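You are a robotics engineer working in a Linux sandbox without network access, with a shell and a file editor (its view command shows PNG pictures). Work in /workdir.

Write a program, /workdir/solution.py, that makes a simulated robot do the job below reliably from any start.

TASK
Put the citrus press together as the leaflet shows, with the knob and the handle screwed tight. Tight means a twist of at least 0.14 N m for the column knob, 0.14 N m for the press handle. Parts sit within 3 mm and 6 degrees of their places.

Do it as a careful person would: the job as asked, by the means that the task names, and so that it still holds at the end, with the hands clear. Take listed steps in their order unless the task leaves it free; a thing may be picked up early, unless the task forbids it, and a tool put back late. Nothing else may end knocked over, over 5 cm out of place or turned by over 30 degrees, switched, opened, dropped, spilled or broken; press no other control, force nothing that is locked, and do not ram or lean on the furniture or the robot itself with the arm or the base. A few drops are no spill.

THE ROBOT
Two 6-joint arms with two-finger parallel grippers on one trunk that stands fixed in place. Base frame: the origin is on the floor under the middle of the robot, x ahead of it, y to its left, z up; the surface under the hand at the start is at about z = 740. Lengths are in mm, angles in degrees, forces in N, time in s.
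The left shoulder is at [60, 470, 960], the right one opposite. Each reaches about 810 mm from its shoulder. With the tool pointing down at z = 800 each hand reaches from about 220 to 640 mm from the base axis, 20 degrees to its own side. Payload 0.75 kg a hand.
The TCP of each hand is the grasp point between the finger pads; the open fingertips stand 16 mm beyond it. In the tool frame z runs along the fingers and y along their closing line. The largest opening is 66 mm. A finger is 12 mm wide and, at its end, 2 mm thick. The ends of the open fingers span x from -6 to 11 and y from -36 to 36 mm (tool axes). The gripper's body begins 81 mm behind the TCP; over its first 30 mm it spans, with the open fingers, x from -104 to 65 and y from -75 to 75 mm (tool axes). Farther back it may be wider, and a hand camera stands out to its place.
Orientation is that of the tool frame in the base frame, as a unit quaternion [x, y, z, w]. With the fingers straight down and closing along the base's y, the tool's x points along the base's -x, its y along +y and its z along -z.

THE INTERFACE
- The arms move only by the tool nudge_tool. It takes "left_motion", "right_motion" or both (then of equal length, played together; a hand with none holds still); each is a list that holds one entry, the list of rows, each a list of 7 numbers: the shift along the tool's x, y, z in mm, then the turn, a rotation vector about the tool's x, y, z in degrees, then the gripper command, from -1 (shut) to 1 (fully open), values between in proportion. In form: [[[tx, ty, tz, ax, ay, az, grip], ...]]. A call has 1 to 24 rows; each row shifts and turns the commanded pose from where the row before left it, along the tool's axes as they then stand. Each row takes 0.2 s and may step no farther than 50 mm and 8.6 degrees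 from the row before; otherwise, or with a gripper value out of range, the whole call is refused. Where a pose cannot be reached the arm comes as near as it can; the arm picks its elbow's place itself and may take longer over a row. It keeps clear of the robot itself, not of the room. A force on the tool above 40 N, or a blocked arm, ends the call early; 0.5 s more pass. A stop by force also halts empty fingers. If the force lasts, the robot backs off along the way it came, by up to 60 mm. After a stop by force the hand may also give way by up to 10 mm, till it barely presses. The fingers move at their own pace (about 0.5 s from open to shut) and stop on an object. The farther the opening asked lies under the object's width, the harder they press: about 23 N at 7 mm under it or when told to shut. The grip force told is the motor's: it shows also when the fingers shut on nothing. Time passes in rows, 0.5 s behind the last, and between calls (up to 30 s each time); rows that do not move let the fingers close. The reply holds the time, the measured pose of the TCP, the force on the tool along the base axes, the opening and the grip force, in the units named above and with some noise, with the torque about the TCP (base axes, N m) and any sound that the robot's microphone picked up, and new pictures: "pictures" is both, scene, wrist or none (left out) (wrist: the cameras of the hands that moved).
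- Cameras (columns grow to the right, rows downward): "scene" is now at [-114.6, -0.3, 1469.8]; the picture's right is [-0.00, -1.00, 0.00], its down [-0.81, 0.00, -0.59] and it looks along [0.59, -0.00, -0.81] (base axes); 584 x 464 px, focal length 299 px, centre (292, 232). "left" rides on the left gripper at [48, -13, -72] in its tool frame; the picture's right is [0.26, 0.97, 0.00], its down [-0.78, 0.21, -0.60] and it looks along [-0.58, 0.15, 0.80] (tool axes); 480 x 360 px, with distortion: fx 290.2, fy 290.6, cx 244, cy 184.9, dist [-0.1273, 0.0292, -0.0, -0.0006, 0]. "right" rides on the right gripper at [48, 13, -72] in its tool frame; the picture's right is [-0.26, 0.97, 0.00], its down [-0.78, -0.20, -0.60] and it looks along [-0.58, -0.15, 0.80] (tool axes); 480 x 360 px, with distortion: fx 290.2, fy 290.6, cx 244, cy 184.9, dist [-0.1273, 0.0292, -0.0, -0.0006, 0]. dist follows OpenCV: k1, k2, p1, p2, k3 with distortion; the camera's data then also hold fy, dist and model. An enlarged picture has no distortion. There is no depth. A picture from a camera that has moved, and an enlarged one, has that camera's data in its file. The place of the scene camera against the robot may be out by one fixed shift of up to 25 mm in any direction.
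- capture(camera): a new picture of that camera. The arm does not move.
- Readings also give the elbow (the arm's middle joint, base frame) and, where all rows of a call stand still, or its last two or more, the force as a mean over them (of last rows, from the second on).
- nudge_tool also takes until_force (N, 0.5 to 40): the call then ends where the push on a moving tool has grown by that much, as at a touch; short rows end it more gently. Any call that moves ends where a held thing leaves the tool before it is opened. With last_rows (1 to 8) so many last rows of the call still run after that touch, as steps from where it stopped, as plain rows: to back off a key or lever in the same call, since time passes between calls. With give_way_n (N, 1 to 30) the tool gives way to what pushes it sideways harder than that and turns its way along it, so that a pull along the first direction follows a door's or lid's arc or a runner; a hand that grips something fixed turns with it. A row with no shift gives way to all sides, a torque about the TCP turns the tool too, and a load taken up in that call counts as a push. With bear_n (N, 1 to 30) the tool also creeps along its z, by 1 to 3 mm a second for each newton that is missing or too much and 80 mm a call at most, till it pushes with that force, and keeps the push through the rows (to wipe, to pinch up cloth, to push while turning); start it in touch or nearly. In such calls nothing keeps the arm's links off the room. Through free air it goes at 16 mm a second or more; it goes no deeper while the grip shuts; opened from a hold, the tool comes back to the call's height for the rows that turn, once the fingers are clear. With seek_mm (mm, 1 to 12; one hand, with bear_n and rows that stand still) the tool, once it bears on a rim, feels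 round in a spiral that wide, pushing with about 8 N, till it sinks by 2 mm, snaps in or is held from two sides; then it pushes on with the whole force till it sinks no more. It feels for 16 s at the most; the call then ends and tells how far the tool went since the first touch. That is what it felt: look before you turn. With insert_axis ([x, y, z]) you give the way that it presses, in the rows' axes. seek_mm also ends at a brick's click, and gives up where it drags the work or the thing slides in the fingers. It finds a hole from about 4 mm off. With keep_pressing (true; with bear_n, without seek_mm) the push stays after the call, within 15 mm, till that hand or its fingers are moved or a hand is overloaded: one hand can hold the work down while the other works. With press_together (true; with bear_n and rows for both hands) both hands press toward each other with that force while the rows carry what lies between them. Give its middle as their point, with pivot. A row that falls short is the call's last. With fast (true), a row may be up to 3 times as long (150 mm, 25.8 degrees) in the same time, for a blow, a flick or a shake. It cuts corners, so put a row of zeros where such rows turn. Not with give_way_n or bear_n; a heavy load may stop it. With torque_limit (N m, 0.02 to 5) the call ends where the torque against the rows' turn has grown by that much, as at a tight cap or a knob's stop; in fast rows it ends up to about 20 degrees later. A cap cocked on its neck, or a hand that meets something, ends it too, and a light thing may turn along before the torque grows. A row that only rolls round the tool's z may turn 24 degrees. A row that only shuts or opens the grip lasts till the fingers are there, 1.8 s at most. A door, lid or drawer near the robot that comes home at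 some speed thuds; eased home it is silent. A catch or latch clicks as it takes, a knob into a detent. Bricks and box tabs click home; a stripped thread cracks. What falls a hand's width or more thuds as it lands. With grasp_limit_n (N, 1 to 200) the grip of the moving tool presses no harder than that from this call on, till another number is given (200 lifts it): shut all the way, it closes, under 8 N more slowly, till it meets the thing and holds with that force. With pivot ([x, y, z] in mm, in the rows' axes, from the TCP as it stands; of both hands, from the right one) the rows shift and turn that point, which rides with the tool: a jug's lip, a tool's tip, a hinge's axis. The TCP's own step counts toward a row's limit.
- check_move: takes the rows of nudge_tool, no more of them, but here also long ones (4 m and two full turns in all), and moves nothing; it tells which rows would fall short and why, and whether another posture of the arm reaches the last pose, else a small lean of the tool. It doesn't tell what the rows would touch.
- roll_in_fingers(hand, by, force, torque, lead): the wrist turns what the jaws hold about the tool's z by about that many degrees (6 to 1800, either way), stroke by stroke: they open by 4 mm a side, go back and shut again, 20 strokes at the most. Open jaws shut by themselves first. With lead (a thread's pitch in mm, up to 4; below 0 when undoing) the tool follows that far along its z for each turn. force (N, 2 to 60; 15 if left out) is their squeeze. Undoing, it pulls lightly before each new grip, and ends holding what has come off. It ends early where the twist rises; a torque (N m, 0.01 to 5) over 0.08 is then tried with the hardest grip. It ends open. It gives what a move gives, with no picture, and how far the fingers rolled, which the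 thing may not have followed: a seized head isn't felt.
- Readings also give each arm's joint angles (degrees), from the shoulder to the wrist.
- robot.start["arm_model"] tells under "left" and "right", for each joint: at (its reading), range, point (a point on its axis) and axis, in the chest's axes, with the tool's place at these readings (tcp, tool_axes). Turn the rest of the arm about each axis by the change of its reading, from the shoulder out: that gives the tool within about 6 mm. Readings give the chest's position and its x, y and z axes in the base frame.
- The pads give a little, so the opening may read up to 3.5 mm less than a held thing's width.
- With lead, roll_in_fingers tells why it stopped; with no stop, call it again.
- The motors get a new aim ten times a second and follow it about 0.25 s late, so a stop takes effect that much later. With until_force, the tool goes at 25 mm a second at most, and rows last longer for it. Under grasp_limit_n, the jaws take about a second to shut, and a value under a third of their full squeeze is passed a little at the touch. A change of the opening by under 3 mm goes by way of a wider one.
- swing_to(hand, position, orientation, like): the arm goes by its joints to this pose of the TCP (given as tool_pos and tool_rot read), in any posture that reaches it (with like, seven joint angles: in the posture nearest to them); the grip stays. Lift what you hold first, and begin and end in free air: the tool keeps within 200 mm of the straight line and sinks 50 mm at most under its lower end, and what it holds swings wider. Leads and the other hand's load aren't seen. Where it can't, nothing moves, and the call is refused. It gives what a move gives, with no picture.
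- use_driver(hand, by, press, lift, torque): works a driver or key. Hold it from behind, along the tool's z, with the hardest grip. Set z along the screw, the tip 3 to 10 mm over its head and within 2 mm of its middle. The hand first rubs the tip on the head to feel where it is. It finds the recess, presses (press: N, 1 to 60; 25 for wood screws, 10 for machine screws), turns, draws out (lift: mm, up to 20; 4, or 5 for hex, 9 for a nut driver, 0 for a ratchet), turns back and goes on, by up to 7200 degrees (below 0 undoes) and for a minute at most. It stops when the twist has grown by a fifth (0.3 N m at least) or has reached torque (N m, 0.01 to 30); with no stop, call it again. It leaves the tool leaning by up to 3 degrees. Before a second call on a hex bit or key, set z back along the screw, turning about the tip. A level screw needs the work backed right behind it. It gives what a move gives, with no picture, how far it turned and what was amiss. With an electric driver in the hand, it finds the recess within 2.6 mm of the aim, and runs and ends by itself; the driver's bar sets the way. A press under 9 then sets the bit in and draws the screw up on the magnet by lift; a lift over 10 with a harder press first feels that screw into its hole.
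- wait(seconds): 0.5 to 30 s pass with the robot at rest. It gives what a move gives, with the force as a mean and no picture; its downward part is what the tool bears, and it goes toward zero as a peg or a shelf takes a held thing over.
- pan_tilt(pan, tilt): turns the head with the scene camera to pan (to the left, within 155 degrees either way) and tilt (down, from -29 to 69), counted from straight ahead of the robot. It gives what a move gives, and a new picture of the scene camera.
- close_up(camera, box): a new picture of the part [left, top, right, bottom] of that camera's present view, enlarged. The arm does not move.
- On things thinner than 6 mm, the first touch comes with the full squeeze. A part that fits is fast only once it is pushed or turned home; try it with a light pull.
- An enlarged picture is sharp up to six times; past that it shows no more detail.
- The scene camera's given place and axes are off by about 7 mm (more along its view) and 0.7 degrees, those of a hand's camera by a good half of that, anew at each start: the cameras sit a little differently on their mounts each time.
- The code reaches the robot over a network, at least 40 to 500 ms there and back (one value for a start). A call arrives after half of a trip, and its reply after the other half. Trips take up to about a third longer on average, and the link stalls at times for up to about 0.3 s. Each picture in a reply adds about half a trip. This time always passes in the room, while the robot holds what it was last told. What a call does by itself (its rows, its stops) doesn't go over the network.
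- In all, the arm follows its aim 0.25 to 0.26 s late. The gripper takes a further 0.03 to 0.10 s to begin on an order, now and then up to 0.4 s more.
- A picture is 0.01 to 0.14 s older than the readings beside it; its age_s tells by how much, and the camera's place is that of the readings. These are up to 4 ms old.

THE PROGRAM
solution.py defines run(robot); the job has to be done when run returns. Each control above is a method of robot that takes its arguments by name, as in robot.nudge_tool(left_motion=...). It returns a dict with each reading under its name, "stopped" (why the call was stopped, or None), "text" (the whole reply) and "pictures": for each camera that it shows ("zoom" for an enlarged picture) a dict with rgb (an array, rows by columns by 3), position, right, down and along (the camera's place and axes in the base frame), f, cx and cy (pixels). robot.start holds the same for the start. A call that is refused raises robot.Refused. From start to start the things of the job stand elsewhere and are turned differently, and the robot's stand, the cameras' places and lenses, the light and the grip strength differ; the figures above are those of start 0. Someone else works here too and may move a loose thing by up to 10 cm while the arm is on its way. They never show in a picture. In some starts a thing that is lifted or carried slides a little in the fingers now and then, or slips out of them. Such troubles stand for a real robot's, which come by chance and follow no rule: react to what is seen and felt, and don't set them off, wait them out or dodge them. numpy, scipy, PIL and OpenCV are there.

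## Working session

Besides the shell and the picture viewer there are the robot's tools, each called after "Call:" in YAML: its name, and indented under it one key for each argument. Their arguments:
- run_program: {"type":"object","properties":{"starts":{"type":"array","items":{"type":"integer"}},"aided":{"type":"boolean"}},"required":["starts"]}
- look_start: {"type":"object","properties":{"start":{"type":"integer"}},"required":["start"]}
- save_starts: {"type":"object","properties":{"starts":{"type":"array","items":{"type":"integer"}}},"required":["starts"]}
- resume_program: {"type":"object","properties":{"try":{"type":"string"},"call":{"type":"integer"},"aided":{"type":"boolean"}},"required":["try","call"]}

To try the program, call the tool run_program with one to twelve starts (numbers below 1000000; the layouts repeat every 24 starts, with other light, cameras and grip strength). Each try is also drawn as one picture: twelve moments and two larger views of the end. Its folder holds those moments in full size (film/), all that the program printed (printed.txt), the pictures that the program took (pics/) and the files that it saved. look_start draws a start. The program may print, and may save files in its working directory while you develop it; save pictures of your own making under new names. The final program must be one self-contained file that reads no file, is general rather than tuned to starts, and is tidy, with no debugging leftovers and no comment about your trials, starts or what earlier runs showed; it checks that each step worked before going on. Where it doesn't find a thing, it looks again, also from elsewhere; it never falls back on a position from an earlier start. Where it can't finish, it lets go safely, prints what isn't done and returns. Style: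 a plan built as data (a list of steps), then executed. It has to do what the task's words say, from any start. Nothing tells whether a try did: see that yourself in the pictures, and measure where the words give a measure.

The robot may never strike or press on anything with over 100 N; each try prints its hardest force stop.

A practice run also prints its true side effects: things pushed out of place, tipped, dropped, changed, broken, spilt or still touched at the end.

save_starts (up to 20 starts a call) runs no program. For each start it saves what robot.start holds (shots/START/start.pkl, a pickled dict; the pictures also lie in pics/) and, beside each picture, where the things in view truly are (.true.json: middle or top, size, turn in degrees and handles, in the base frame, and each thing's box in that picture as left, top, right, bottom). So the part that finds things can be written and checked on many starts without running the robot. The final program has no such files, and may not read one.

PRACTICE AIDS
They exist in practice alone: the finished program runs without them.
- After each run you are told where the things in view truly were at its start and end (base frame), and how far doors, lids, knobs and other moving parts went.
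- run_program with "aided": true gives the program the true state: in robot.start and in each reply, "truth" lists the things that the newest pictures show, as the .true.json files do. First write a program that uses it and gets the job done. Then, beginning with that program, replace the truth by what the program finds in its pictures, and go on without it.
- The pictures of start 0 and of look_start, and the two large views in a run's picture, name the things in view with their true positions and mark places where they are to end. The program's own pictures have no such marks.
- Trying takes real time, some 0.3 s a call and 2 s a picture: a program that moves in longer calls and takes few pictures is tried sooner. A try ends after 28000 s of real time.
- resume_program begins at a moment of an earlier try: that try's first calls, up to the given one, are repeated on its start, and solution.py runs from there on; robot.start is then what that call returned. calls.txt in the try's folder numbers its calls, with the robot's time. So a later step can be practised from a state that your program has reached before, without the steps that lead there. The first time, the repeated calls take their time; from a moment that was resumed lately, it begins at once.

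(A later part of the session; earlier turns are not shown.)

Call:
run_program:
  starts: [24,25,27,29,31,32,33,35,39,41,42,45]
  aided: true

```text
start 24: the program ran to its end; ended at 1292 s after 678 calls; force stops 0; side effects: none; picture: runs/036_start24/film.png
truly, at the start (base frame, mm): press base middle [500.0, 18.0, 874.0], turned -81.0 degrees; juice cup middle [322.0, 28.0, 768.0], turned 64.0 degrees; spacer sleeve middle [571.0, 224.0, 785.0], turned -171.0 degrees; ring bracket middle [440.0, 262.0, 754.0], turned -110.0 degrees; juice funnel middle [410.0, -329.0, 764.0], turned -159.0 degrees; strainer cone middle [548.0, -146.0, 761.0], turned 117.0 degrees; coil spring middle [663.0, 152.0, 777.0], turned -63.0 degrees; press head middle [498.0, 421.0, 768.0], turned -90.0 degrees; column knob middle [449.0, -144.0, 754.0], turned -97.0 degrees; press handle middle [559.0, -395.0, 789.0], turned -16.0 degrees; drying ring middle [381.0, -229.0, 760.0], turned 90.0 degrees; peg board middle [548.0, -295.0, 751.0], turned -90.0 degrees
truly, at the end (base frame, mm): press base middle [500.0, 18.0, 874.0], turned -81.0 degrees; juice cup middle [466.0, 14.0, 784.0], turned 150.0 degrees; spacer sleeve middle [560.0, 28.0, 801.0], turned -171.0 degrees; ring bracket middle [499.0, 18.0, 859.0], turned -81.0 degrees; juice funnel middle [466.0, 12.0, 844.0], turned -50.0 degrees; strainer cone middle [466.0, 11.0, 878.0], turned -160.0 degrees; coil spring middle [718.0, 106.0, 758.0], turned -129.0 degrees; press head middle [498.0, 421.0, 768.0], turned -90.0 degrees; column knob middle [449.0, -144.0, 754.0], turned -97.0 degrees; press handle middle [559.0, -395.0, 789.0], turned -16.0 degrees; blue glass cloth middle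 [308.0, 814.0, 755.0]; yellow bitters bottle middle [323.0, -860.0, 807.0], turned 6.0 degrees
Giving up: same trouble 4 times
Not done: ['spring', 'head', 'knob', 'handle']

start 25: the program ran to its end; ended at 1834 s after 1207 calls; force stops 0; side effects: none; picture: runs/036_start25/film.png
truly, at the start (base frame, mm): press base middle [451.0, -30.0, 874.0], turned -90.0 degrees; juice cup middle [317.0, -167.0, 768.0], turned -87.0 degrees; spacer sleeve middle [599.0, 35.0, 785.0], turned 58.0 degrees; ring bracket middle [567.0, 252.0, 754.0], turned 85.0 degrees; juice funnel middle [339.0, -311.0, 770.0], turned 85.0 degrees; strainer cone middle [479.0, -186.0, 761.0], turned 152.0 degrees; coil spring middle [292.0, 67.0, 777.0], turned 111.0 degrees; press head middle [381.0, 329.0, 768.0], turned 4.0 degrees; column knob middle [435.0, -388.0, 754.0], turned 109.0 degrees; press handle middle [543.0, -462.0, 789.0], turned 97.0 degrees; drying ring middle [339.0, -311.0, 760.0], turned 85.0 degrees; peg board middle [498.0, -345.0, 751.0], turned -90.0 degrees; leaflet middle [676.0, -323.0, 873.0], turned -89.0 degrees
truly, at the end (base frame, mm): press base middle [451.0, -30.0, 874.0], turned -90.0 degrees; juice cup middle [417.0, -30.0, 784.0], turned 82.0 degrees; ring bracket middle [450.0, -30.0, 859.0], turned -90.0 degrees; juice funnel middle [416.0, -30.0, 845.0], turned -16.0 degrees; strainer cone middle [416.0, -30.0, 878.0], turned 17.0 degrees; coil spring middle [511.0, -31.0, 912.0], turned 130.0 degrees; press head middle [454.0, -30.0, 977.0], turned -90.0 degrees; column knob middle [511.0, -30.0, 1018.0], turned 110.0 degrees; press handle middle [425.0, -29.0, 1047.0], turned 10.0 degrees; blue glass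 cloth middle [258.0, 764.0, 755.0]; drying ring middle [339.0, -312.0, 760.0], turned 85.0 degrees
Not done: []

start 27: the program ran to its end; ended at 1578 s after 947 calls; force stops 0; side effects: none; picture: runs/036_start27/film.png
truly, at the start (base frame, mm): press base middle [450.0, 70.0, 874.0], turned -90.0 degrees; juice cup middle [330.0, -58.0, 768.0], turned -108.0 degrees; spacer sleeve middle [316.0, 116.0, 785.0], turned -78.0 degrees; ring bracket middle [428.0, 268.0, 754.0], turned 47.0 degrees; juice funnel middle [332.0, -280.0, 764.0], turned -172.0 degrees; strainer cone middle [478.0, -99.0, 761.0], turned 152.0 degrees; coil spring middle [593.0, 213.0, 777.0], turned 42.0 degrees; press head middle [446.0, 428.0, 768.0], turned -92.0 degrees; column knob middle [455.0, -369.0, 754.0], turned -147.0 degrees; press handle middle [532.0, -344.0, 789.0], turned 85.0 degrees; drying ring middle [353.0, -180.0, 760.0], turned 90.0 degrees; peg board middle [498.0, -245.0, 751.0], turned -90.0 degrees; leaflet middle [671.0, -223.0, 873.0], turned -87.0 degrees
truly, at the end (base frame, mm): press base middle [450.0, 70.0, 874.0], turned -90.0 degrees; juice cup middle [415.0, 71.0, 784.0], turned -123.0 degrees; ring bracket middle [450.0, 70.0, 859.0], turned -90.0 degrees; juice funnel middle [416.0, 70.0, 845.0], turned -4.0 degrees; strainer cone middle [415.0, 70.0, 878.0], turned -163.0 degrees; coil spring middle [511.0, 70.0, 912.0], turned 57.0 degrees; press head middle [454.0, 70.0, 976.0], turned -90.0 degrees; column knob middle [511.0, 70.0, 1018.0], turned 39.0 degrees; press handle middle [425.0, 70.0, 1047.0], turned -3.0 degrees; yellow bitters bottle middle [273.0, -810.0, 807.0], turned 7.0 degrees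; green bitters bottle middle [363.0, -810.0, 807.0], turned -6.0 degrees
Not done: []

start 29: the program ran to its end; ended at 1875 s after 1006 calls; force stops 0; side effects: none; picture: runs/036_start29/film.png
truly, at the start (base frame, mm): press base middle [451.0, 120.0, 874.0], turned -90.0 degrees; juice cup middle [659.0, 193.0, 768.0], turned 166.0 degrees; spacer sleeve middle [298.0, 144.0, 785.0], turned 119.0 degrees; ring bracket middle [378.0, 360.0, 754.0], turned -131.0 degrees; juice funnel middle [334.0, -78.0, 770.0], turned 102.0 degrees; strainer cone middle [549.0, 277.0, 761.0], turned -166.0 degrees; coil spring middle [559.0, 438.0, 777.0], turned 108.0 degrees; press head middle [455.0, 535.0, 768.0], turned -81.0 degrees; column knob middle [464.0, -47.0, 754.0], turned -42.0 degrees; press handle middle [335.0, 14.0, 789.0], turned -76.0 degrees; drying ring middle [334.0, -78.0, 760.0], turned 102.0 degrees; peg board middle [495.0, -142.0, 751.0], turned -99.0 degrees; leaflet middle [654.0, -181.0, 873.0], turned -89.0 degrees
truly, at the end (base frame, mm): press base middle [451.0, 120.0, 874.0], turned -90.0 degrees; juice cup middle [416.0, 120.0, 784.0], turned -145.0 degrees; spacer sleeve middle [511.0, 120.0, 801.0], turned 180.0 degrees; ring bracket middle [450.0, 120.0, 859.0], turned -90.0 degrees; juice funnel middle [416.0, 120.0, 844.0], turned 163.0 degrees; strainer cone middle [415.0, 120.0, 878.0], turned 146.0 degrees; coil spring middle [511.0, 120.0, 912.0], turned 172.0 degrees; press head middle [454.0, 120.0, 977.0], turned -90.0 degrees; column knob middle [511.0, 120.0, 1018.0], turned -58.0 degrees; press handle middle [425.0, 120.0, 1047.0], turned -102.0 degrees; yellow bitters bottle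 middle [273.0, -760.0, 807.0], turned 6.0 degrees; green bitters bottle middle [363.0, -760.0, 807.0], turned -6.0 degrees; red bitters bottle middle [273.0, -845.0, 807.0], turned -20.0 degrees; purple bitters bottle middle [363.0, -845.0, 807.0], turned 20.0 degrees
Not done: []

start 31: the program ran to its end; ended at 1576 s after 846 calls; force stops 0; side effects: none; picture: runs/036_start31/film.png
truly, at the start (base frame, mm): press base middle [435.0, 66.0, 874.0], turned -93.0 degrees; juice cup middle [352.0, -84.0, 768.0], turned -161.0 degrees; spacer sleeve middle [427.0, -47.0, 785.0], turned 102.0 degrees; ring bracket middle [411.0, 270.0, 754.0], turned -7.0 degrees; juice funnel middle [350.0, -196.0, 770.0], turned 95.0 degrees; strainer cone middle [359.0, -331.0, 761.0], turned 3.0 degrees; coil spring middle [532.0, 233.0, 777.0], turned -177.0 degrees; press head middle [475.0, 482.0, 768.0], turned 169.0 degrees; column knob middle [498.0, -86.0, 754.0], turned -172.0 degrees; press handle middle [548.0, -303.0, 789.0], turned 146.0 degrees; drying ring middle [350.0, -196.0, 760.0], turned 95.0 degrees; peg board middle [513.0, -264.0, 751.0], turned -106.0 degrees; leaflet middle [685.0, -212.0, 873.0], turned -90.0 degrees
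truly, at the end (base frame, mm): press base middle [435.0, 66.0, 874.0], turned -93.0 degrees; juice cup middle [401.0, 69.0, 784.0], turned -57.0 degrees; ring bracket middle [435.0, 66.0, 859.0], turned -93.0 degrees; juice funnel middle [401.0, 67.0, 844.0], turned -2.0 degrees; strainer cone middle [400.0, 67.0, 878.0], turned -106.0 degrees; coil spring middle [496.0, 62.0, 912.0], turned -140.0 degrees; press head middle [439.0, 66.0, 977.0], turned -93.0 degrees; column knob middle [496.0, 63.0, 1018.0], turned -117.0 degrees; press handle middle [410.0, 67.0, 1047.0], turned 152.0 degrees; yellow bitters bottle middle [273.0, -810.0, 807.0], turned 6.0 degrees; green bitters bottle middle [363.0, -810.0, 807.0], turned -6.0 degrees
Not done: []

start 32: the program ran to its end; ended at 1717 s after 1049 calls; force stops 0; side effects: none; picture: runs/036_start32/film.png
truly, at the start (base frame, mm): press base middle [418.0, 47.0, 874.0], turned -81.0 degrees; juice cup middle [342.0, 235.0, 768.0], turned 16.0 degrees; spacer sleeve middle [685.0, 293.0, 785.0], turned 73.0 degrees; ring bracket middle [406.0, 351.0, 754.0], turned -93.0 degrees; juice funnel middle [364.0, -159.0, 770.0], turned 82.0 degrees; strainer cone middle [481.0, -101.0, 761.0], turned 92.0 degrees; coil spring middle [548.0, 197.0, 777.0], turned 117.0 degrees; press head middle [469.0, 508.0, 768.0], turned -107.0 degrees; column knob middle [542.0, -359.0, 754.0], turned -47.0 degrees; press handle middle [486.0, -242.0, 801.0], turned -133.0 degrees; drying ring middle [364.0, -159.0, 760.0], turned 82.0 degrees; peg board middle [512.0, -250.0, 751.0], turned -94.0 degrees; leaflet middle [684.0, -176.0, 873.0], turned -90.0 degrees
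truly, at the end (base frame, mm): press base middle [418.0, 47.0, 874.0], turned -81.0 degrees; juice cup middle [385.0, 42.0, 784.0], turned 24.0 degrees; ring bracket middle [418.0, 47.0, 859.0], turned -80.0 degrees; juice funnel middle [384.0, 41.0, 844.0], turned 145.0 degrees; strainer cone middle [383.0, 41.0, 878.0], turned 98.0 degrees; coil spring middle [478.0, 56.0, 912.0], turned 134.0 degrees; press head middle [422.0, 48.0, 977.0], turned -81.0 degrees; column knob middle [478.0, 57.0, 1018.0], turned -24.0 degrees; press handle middle [393.0, 43.0, 1047.0], turned 157.0 degrees; yellow bitters bottle middle [273.0, -810.0, 807.0], turned 6.0 degrees; green bitters bottle middle [363.0, -810.0, 807.0], turned -6.0 degrees
Not done: []

start 33: the program ran to its end; ended at 1856 s after 966 calls; force stops 0; side effects: none; picture: runs/036_start33/film.png
truly, at the start (base frame, mm): press base middle [451.0, 120.0, 874.0], turned -90.0 degrees; juice cup middle [298.0, 41.0, 768.0], turned -66.0 degrees; spacer sleeve middle [564.0, 240.0, 785.0], turned 105.0 degrees; ring bracket middle [379.0, 298.0, 754.0], turned 116.0 degrees; juice funnel middle [388.0, -159.0, 770.0], turned 77.0 degrees; strainer cone middle [466.0, -31.0, 761.0], turned 78.0 degrees; coil spring middle [599.0, 307.0, 777.0], turned -36.0 degrees; press head middle [431.0, 479.0, 768.0], turned -63.0 degrees; column knob middle [528.0, -316.0, 754.0], turned 129.0 degrees; press handle middle [546.0, -164.0, 789.0], turned -170.0 degrees; drying ring middle [388.0, -159.0, 760.0], turned 77.0 degrees; peg board middle [498.0, -175.0, 751.0], turned -89.0 degrees; leaflet middle [681.0, -149.0, 873.0], turned -89.0 degrees
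truly, at the end (base frame, mm): press base middle [451.0, 120.0, 874.0], turned -90.0 degrees; juice cup middle [416.0, 119.0, 784.0], turned -46.0 degrees; ring bracket middle [450.0, 120.0, 859.0], turned -90.0 degrees; juice funnel middle [416.0, 121.0, 845.0], turned -169.0 degrees; strainer cone middle [416.0, 121.0, 878.0], turned 122.0 degrees; coil spring middle [511.0, 120.0, 912.0], turned 26.0 degrees; press head middle [454.0, 120.0, 976.0], turned -90.0 degrees; column knob middle [511.0, 120.0, 1018.0], turned -65.0 degrees; press handle middle [425.0, 120.0, 1047.0], turned -142.0 degrees; yellow bitters bottle middle [273.0, -760.0, 807.0], turned 6.0 degrees; green bitters bottle middle [363.0, -760.0, 807.0], turned -6.0 degrees; red bitters bottle middle [273.0, -845.0, 807.0], turned -20.0 degrees; purple bitters bottle middle [363.0, -845.0, 807.0], turned 20.0 degrees
Not done: []

start 35: the program ran to its end; ended at 1501 s after 947 calls; force stops 0; side effects: none; picture: runs/036_start35/film.png
truly, at the start (base frame, mm): press base middle [451.0, 70.0, 874.0], turned -90.0 degrees; juice cup middle [377.0, -55.0, 768.0], turned -3.0 degrees; spacer sleeve middle [306.0, 56.0, 785.0], turned -87.0 degrees; ring bracket middle [447.0, 295.0, 754.0], turned -146.0 degrees; juice funnel middle [375.0, -278.0, 766.0], turned -13.0 degrees; strainer cone middle [485.0, -110.0, 761.0], turned 111.0 degrees; coil spring middle [635.0, 249.0, 777.0], turned 14.0 degrees; press head middle [389.0, 498.0, 768.0], turned -30.0 degrees; column knob middle [555.0, -215.0, 755.0], turned 73.0 degrees; press handle middle [503.0, -346.0, 789.0], turned 135.0 degrees; drying ring middle [353.0, -180.0, 760.0], turned 90.0 degrees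; peg board middle [498.0, -245.0, 751.0], turned -90.0 degrees; leaflet middle [688.0, -173.0, 873.0], turned -90.0 degrees
truly, at the end (base frame, mm): press base middle [451.0, 70.0, 874.0], turned -90.0 degrees; juice cup middle [416.0, 71.0, 784.0], turned -15.0 degrees; ring bracket middle [450.0, 70.0, 859.0], turned -90.0 degrees; juice funnel middle [417.0, 70.0, 844.0], turned -133.0 degrees; strainer cone middle [417.0, 70.0, 878.0], turned 82.0 degrees; coil spring middle [510.0, 70.0, 912.0], turned -54.0 degrees; press head middle [454.0, 70.0, 977.0], turned -90.0 degrees; column knob middle [511.0, 70.0, 1018.0], turned -177.0 degrees; press handle middle [425.0, 71.0, 1047.0], turned -167.0 degrees; yellow bitters bottle middle [273.0, -810.0, 807.0], turned 6.0 degrees; green bitters bottle middle [363.0, -810.0, 807.0], turned -6.0 degrees
Not done: []

start 39: the program ran to its end; ended at 2455 s after 1534 calls; force stops 0; side effects: none; picture: runs/036_start39/film.png
truly, at the start (base frame, mm): press base middle [461.0, 78.0, 874.0], turned -90.0 degrees; juice cup middle [327.0, -68.0, 768.0], turned 101.0 degrees; spacer sleeve middle [491.0, 204.0, 785.0], turned 92.0 degrees; ring bracket middle [584.0, 283.0, 754.0], turned -174.0 degrees; juice funnel middle [370.0, -184.0, 770.0], turned 99.0 degrees; strainer cone middle [476.0, -60.0, 761.0], turned 91.0 degrees; coil spring middle [299.0, 91.0, 777.0], turned -74.0 degrees; press head middle [393.0, 499.0, 768.0], turned -170.0 degrees; column knob middle [405.0, -287.0, 754.0], turned -73.0 degrees; press handle middle [496.0, -227.0, 801.0], turned 176.0 degrees; drying ring middle [370.0, -184.0, 760.0], turned 99.0 degrees; peg board middle [485.0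, -272.0, 751.0], turned -88.0 degrees; leaflet middle [663.0, -244.0, 873.0], turned -85.0 degrees
truly, at the end (base frame, mm): press base middle [461.0, 78.0, 874.0], turned -90.0 degrees; juice cup middle [425.0, 76.0, 784.0], turned 151.0 degrees; spacer sleeve middle [522.0, 78.0, 801.0], turned 2.0 degrees; ring bracket middle [461.0, 78.0, 859.0], turned -90.0 degrees; juice funnel middle [427.0, 78.0, 844.0], turned 17.0 degrees; strainer cone middle [427.0, 78.0, 878.0], turned 79.0 degrees; coil spring middle [521.0, 78.0, 912.0], turned -72.0 degrees; press head middle [446.0, 466.0, 765.0], turned -24.0 degrees; column knob middle [405.0, -287.0, 754.0], turned -73.0 degrees; press handle middle [497.0, -235.0, 801.0], turned 168.0 degrees; yellow bitters bottle middle [273.0, -810.0, 807.0], turned 6.0 degrees; green bitters bottle middle [363.0, -810.0, 807.0], turned -6.0 degrees; red bitters bottle middle [273.0, -895.0, 807.0], turned -20.0 degrees
Giving up: same trouble 4 times
Not done: ['head', 'knob', 'handle']

start 41: the program ran to its end; ended at 1758 s after 895 calls; force stops 0; side effects: cp funnel on the floor; picture: runs/036_start41/film.png
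truly, at the start (base frame, mm): press base middle [562.0, 14.0, 874.0], turned -94.0 degrees; juice cup middle [558.0, 137.0, 768.0], turned -92.0 degrees; spacer sleeve middle [490.0, 230.0, 785.0], turned -177.0 degrees; ring bracket middle [669.0, 223.0, 754.0], turned 175.0 degrees; juice funnel middle [425.0, -131.0, 764.0], turned 35.0 degrees; strainer cone middle [561.0, -156.0, 761.0], turned 178.0 degrees; coil spring middle [402.0, 104.0, 777.0], turned -112.0 degrees; press head middle [429.0, 424.0, 768.0], turned 122.0 degrees; column knob middle [552.0, -373.0, 754.0], turned 17.0 degrees; press handle middle [604.0, -393.0, 789.0], turned -20.0 degrees; drying ring middle [453.0, -230.0, 760.0], turned 90.0 degrees; peg board middle [598.0, -295.0, 751.0], turned -90.0 degrees
truly, at the end (base frame, mm): press base middle [562.0, 14.0, 874.0], turned -94.0 degrees; juice cup middle [528.0, 17.0, 784.0], turned -85.0 degrees; spacer sleeve middle [622.0, 10.0, 801.0], turned 176.0 degrees; ring bracket middle [561.0, 14.0, 859.0], turned -94.0 degrees; strainer cone middle [561.0, -156.0, 761.0], turned 178.0 degrees; coil spring middle [402.0, 104.0, 777.0], turned -112.0 degrees; press head middle [429.0, 424.0, 768.0], turned 122.0 degrees; column knob middle [552.0, -373.0, 754.0], turned 17.0 degrees; press handle middle [604.0, -393.0, 789.0], turned -20.0 degrees; red napkin middle [577.0, 819.0, 758.0]; yellow bitters bottle middle [373.0, -860.0, 807.0], turned 6.0 degrees
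Giving up: same trouble 4 times
Not done: ['funnel', 'strainer', 'spring', 'head', 'knob', 'handle']

start 42: the program ran to its end; ended at 1678 s after 972 calls; force stops 0; side effects: none; picture: runs/036_start42/film.png
truly, at the start (base frame, mm): press base middle [394.0, 130.0, 874.0], turned -98.0 degrees; juice cup middle [362.0, -14.0, 768.0], turned -110.0 degrees; spacer sleeve middle [384.0, 492.0, 785.0], turned 170.0 degrees; ring bracket middle [404.0, 339.0, 754.0], turned -117.0 degrees; juice funnel middle [336.0, -163.0, 770.0], turned 95.0 degrees; strainer cone middle [465.0, -62.0, 761.0], turned 94.0 degrees; coil spring middle [572.0, 318.0, 777.0], turned -153.0 degrees; press head middle [611.0, 480.0, 768.0], turned -91.0 degrees; column knob middle [402.0, -166.0, 754.0], turned 16.0 degrees; press handle middle [424.0, -238.0, 789.0], turned 166.0 degrees; drying ring middle [336.0, -163.0, 760.0], turned 95.0 degrees; peg board middle [498.0, -195.0, 751.0], turned -90.0 degrees; leaflet middle [651.0, -173.0, 873.0], turned -88.0 degrees
truly, at the end (base frame, mm): press base middle [394.0, 130.0, 874.0], turned -98.0 degrees; juice cup middle [358.0, 134.0, 784.0], turned -107.0 degrees; spacer sleeve middle [454.0, 122.0, 801.0], turned -7.0 degrees; ring bracket middle [393.0, 131.0, 859.0], turned -98.0 degrees; juice funnel middle [360.0, 136.0, 845.0], turned -110.0 degrees; strainer cone middle [359.0, 138.0, 878.0], turned 67.0 degrees; coil spring middle [453.0, 122.0, 912.0], turned 132.0 degrees; press head middle [397.0, 130.0, 976.0], turned -98.0 degrees; column knob middle [394.0, -2.0, 754.0], turned -103.0 degrees; press handle middle [424.0, -238.0, 789.0], turned 166.0 degrees; yellow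 bitters bottle middle [273.0, -760.0, 807.0], turned 6.0 degrees; green bitters bottle middle [363.0, -760.0, 807.0], turned -6.0 degrees; red bitters bottle middle [273.0, -845.0, 807.0], turned -20.0 degrees; purple bitters bottle middle [363.0, -845.0, 807.0], turned 20.0 degrees
Giving up: same trouble 4 times
Not done: ['strainer', 'knob', 'handle']

start 45: the program ran to its end; ended at 1389 s after 865 calls; force stops 0; side effects: none; picture: runs/036_start45/film.png
truly, at the start (base frame, mm): press base middle [463.0, 70.0, 874.0], turned -89.0 degrees; juice cup middle [298.0, -20.0, 768.0], turned 176.0 degrees; spacer sleeve middle [403.0, -83.0, 785.0], turned -129.0 degrees; ring bracket middle [464.0, 236.0, 754.0], turned 74.0 degrees; juice funnel middle [378.0, -297.0, 766.0], turned 132.0 degrees; strainer cone middle [511.0, -73.0, 761.0], turned 120.0 degrees; coil spring middle [292.0, 67.0, 777.0], turned 20.0 degrees; press head middle [472.0, 428.0, 768.0], turned 9.0 degrees; column knob middle [531.0, -282.0, 766.0], turned 55.0 degrees; press handle middle [544.0, -360.0, 789.0], turned 25.0 degrees; drying ring middle [353.0, -180.0, 760.0], turned 90.0 degrees; peg board middle [510.0, -224.0, 751.0], turned -92.0 degrees; leaflet middle [677.0, -190.0, 873.0], turned -90.0 degrees
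truly, at the end (base frame, mm): press base middle [463.0, 70.0, 874.0], turned -89.0 degrees; juice cup middle [429.0, 70.0, 784.0], turned -148.0 degrees; ring bracket middle [463.0, 70.0, 859.0], turned -89.0 degrees; juice funnel middle [429.0, 69.0, 844.0], turned 15.0 degrees; strainer cone middle [428.0, 69.0, 878.0], turned -164.0 degrees; coil spring middle [524.0, 72.0, 912.0], turned 39.0 degrees; press head middle [467.0, 70.0, 977.0], turned -89.0 degrees; column knob middle [524.0, 72.0, 1018.0], turned 79.0 degrees; press handle middle [524.0, -303.0, 752.0], turned -83.0 degrees; yellow bitters bottle middle [273.0, -810.0, 807.0], turned 7.0 degrees; green bitters bottle middle [363.0, -810.0, 807.0], turned -6.0 degrees
Giving up: same trouble 4 times
Not done: ['handle']
```

```bash
cd /workdir && cat final.sh && cat build.sh && ./final.sh && cmp solution.py tmp/bak/solution_035.py && echo same && wc -l solution.py src/* && ls runs | tail -30
```

```text
#!/bin/bash
# the tidy program: the sources without their notes
cd /workdir; cat src/*.py | grep -Ev '^ *note(_[a-z]+)?\(' | sed -E 's/^( *)_ = self\.guide/\1self.guide/' > solution.py
grep -n "note" solution.py; awk 'length>120{print FILENAME": "FNR" long"}' solution.py; python3 -m py_compile solution.py; python3 dev/lint.py solution.py; wc solution.py
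#!/bin/bash
# usage: build.sh [experiment file]   -> solution.py ; always refreshes dev/lib.py
cd /workdir; cat src/*.py dev/devtools.py > dev/lib.py
if [ -n "$1" ]; then cat dev/lib.py "$1" > solution.py; else cat src/*.py > solution.py; fi
1146:        """The view with the arms' state noted and its camera's true pose."""
unused local patch in adjust
unused local search in adjust
unused local tolerance in adjust
unused local table in adjust
unused local good in adjust
unused local x in lathe
unused local a in lathe
unused local outline in slab
unused local centre in slab
unused local height in slab
unused local sections in finger
unused local k in finger
unused local gap in arm_pieces
unused local reach in find_edges
unused local step in spots
unused local traits in __init__
unused local rest in find
unused local gap in finger_points
unused local part in free
unused local at in tools
unused local rests in free_stances
unused local cost in free_stances
unused local fitness in free_stances
unused local name in others
unused local point in sight
unused local span in sight
unused local arm in mount
unused local arm in screw
unused global finger
unused global run
  2204  12961 108644 solution.py
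same
  2204 solution.py
    97 src/00_head.py
    66 src/10_chain.py
   227 src/20_view.py
   135 src/30_shape.py
    71 src/35_parts.py
   126 src/40_fit.py
   257 src/45_find.py
   195 src/50_rig.py
   354 src/55_plan.py
   240 src/60_bench.py
   427 src/70_work.py
    41 src/75_job.py
  4440 total
034_start39
034_start41
034_start43
034_start44
034_start45
034_start46
035_start100
035_start102
035_start106
035_start108
035_start109
035_start111
035_start112
035_start115
035_start116
035_start117
035_start118
035_start122
036_start24
036_start25
036_start27
036_start29
036_start31
036_start32
036_start33
036_start35
036_start39
036_start41
036_start42
036_start45
```

```bash
cd /workdir && for s in 24 39 42 45 41; do echo "=== $s"; grep "PRINT\|INJECT" runs/036_start$s/notes.txt | cut -c1-220 | tail -30; done
```

```text
=== 24
128 276s INJECT sleeve ['follow', 'play', 'send', 'call'] 5 8 [ -45.4 -192.8  107.7] [572.7 228.1 847.8] 0.1
128 276s PRINT With the sleeve: the left arm stopped: injected drop.
135 284s PRINT Also, the sleeve is not in the hand.
174 360s PRINT With the sleeve: the sleeve slid in the fingers.
542 998s INJECT spring ['follow', 'play', 'send', 'call'] 5 8 [-120.9 -104.8  102. ] [661.7 153.  842.1] 0.0
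542 998s PRINT With the spring: the left arm stopped: injected drop.
549 1006s PRINT Also, the spring is not in the hand.
579 1078s PRINT With the spring: no hand has room to bring the spring to its place.
615 1157s PRINT With the spring: no hand has room to bring the spring to its place.
641 1212s PRINT With the spring: no hand has room to bring the spring to its place.
678 1292s PRINT With the spring: no hand has room to bring the spring to its place.
678 1292s PRINT Giving up: same trouble 4 times
678 1292s PRINT Not done: ['spring', 'head', 'knob', 'handle']
=== 39
265 368s PRINT With the sleeve: the sleeve does not go on.
481 660s INJECT bracket ['travel', 'play', 'send', 'call'] 15 16 [ 36.5 -25.2 321.6] [ 489.2  103.9 1061.7] 0.2
481 660s PRINT With the bracket: the left arm stopped: injected drop.
488 667s PRINT Also, the bracket is not in the hand.
502 686s PRINT With the bracket: the bracket is not at its place.
706 985s INJECT strainer ['travel', 'play', 'send', 'call'] 4 22 [ 44.5 125.5 105.3] [481.7 -47.1 845.3] 0.0
706 985s PRINT With the strainer: the right arm stopped: injected drop.
714 993s PRINT Also, the strainer is not in the hand.
726 1010s PRINT With the strainer: the strainer is not at its place.
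785 1102s INJECT strainer ['travel', 'play', 'send', 'call'] 12 20 [ 69.1  34.9 307.4] [ 456.4   43.2 1047.4] 0.0
785 1102s PRINT With the strainer: the right arm stopped: injected drop.
793 1110s PRINT Also, the strainer is not in the hand.
806 1128s PRINT With the strainer: the strainer is not at its place.
1023 1516s INJECT spring ['travel', 'play', 'send', 'call'] 2 17 [207.1  -5.3 120.3] [317.6  82.2 860.4] 0.3
1023 1516s PRINT With the spring: the left arm stopped: injected drop.
1030 1523s PRINT Also, the spring is not in the hand.
1045 1543s PRINT With the spring: the spring is not at its place.
1213 1848s INJECT head ['travel', 'play', 'send', 'call'] 17 18 [  29.4 -316.9  157.4] [493.  395.2 897.5] 0.0
1213 1848s PRINT With the head: the left arm stopped: injected drop.
1220 1855s PRINT Also, the head is not in the hand.
1233 1870s PRINT With the head: the head is not at its place.
1308 2016s PRINT With the head: the head is nowhere to be seen.
1383 2160s PRINT With the head: the head is nowhere to be seen.
1458 2308s PRINT With the head: the head is nowhere to be seen.
1534 2455s PRINT With the head: the head is nowhere to be seen.
1534 2455s PRINT Giving up: same trouble 4 times
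1534 2455s PRINT Not done: ['head', 'knob', 'handle']
=== 42
273 511s INJECT bracket ['travel', 'play', 'send', 'call'] 9 17 [ -3.9 -99.8 250.4] [463.4 222.6 990.4] 0.0
273 511s PRINT With the bracket: the left arm stopped: injected drop.
280 519s PRINT Also, the bracket is not in the hand.
295 544s PRINT With the bracket: the bracket is not at its place.
354 672s PRINT With the bracket: the hand has no room to put the bracket down.
359 677s PRINT With the bracket: the hand has no room to put the bracket down.
410 767s INJECT bracket ['travel', 'play', 'send', 'call'] 9 13 [ 41.8 -45.2 262.6] [ 410.7  174.8 1002.6] 0.0
410 767s PRINT With the bracket: the left arm stopped: injected drop.
417 774s PRINT Also, the bracket is not in the hand.
430 797s PRINT With the bracket: the bracket is not at its place.
775 1354s INJECT head ['follow', 'play', 'send', 'call'] 6 9 [-106.2 -374.5   88.8] [603.7 480.  828.9] 0.0
775 1354s PRINT With the head: the left arm stopped: injected drop.
782 1361s PRINT Also, the head is not in the hand.
924 1588s PRINT With the strainer: no hand has room to bring the strainer to its place.
940 1617s PRINT With the strainer: no hand has room to bring the strainer to its place.
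956 1645s PRINT With the strainer: no hand has room to bring the strainer to its place.
972 1677s PRINT With the strainer: no hand has room to bring the strainer to its place.
972 1677s PRINT Giving up: same trouble 4 times
972 1677s PRINT Not done: ['strainer', 'knob', 'handle']
=== 45
272 498s INJECT bracket ['follow', 'play', 'send', 'call'] 4 8 [  55.  -165.5   65.4] [460.2 235.2 805.5] 0.0
272 498s PRINT With the bracket: the left arm stopped: injected drop.
279 505s PRINT Also, the bracket is not in the hand.
805 1306s PRINT With the handle: the handle slid in the fingers.
823 1334s PRINT With the handle: no hand has room to bring the handle to its place.
837 1352s PRINT With the handle: no hand has room to bring the handle to its place.
851 1370s PRINT With the handle: no hand has room to bring the handle to its place.
865 1389s PRINT With the handle: no hand has room to bring the handle to its place.
865 1389s PRINT Giving up: same trouble 4 times
865 1389s PRINT Not done: ['handle']
=== 41
334 644s INJECT bracket ['follow', 'play', 'send', 'call'] 5 8 [ 195.8 -231.8   73.4] [445.5 252.9 813.1] 0.1
334 644s PRINT With the bracket: the left arm stopped: injected drop.
341 653s PRINT Also, the bracket is not in the hand.
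377 715s PRINT With the bracket: the hand has no room to put the bracket down.
382 721s PRINT With the bracket: the hand has no room to put the bracket down.
512 946s INJECT funnel ['follow', 'play', 'send', 'call'] 8 8 [186.2 154.9  77.6] [ 427.5 -133.4  817.6] 0.0
512 946s PRINT With the funnel: the right arm stopped: injected drop.
520 956s PRINT Also, the funnel is not in the hand.
607 1146s PRINT With the funnel: the funnel is not where it was.
679 1300s PRINT With the funnel: the funnel is nowhere to be seen.
751 1451s PRINT With the funnel: the funnel is nowhere to be seen.
823 1602s PRINT With the funnel: the funnel is nowhere to be seen.
895 1757s PRINT With the funnel: the funnel is nowhere to be seen.
895 1757s PRINT Giving up: same trouble 4 times
895 1757s PRINT Not done: ['funnel', 'strainer', 'spring', 'head', 'knob', 'handle']
```

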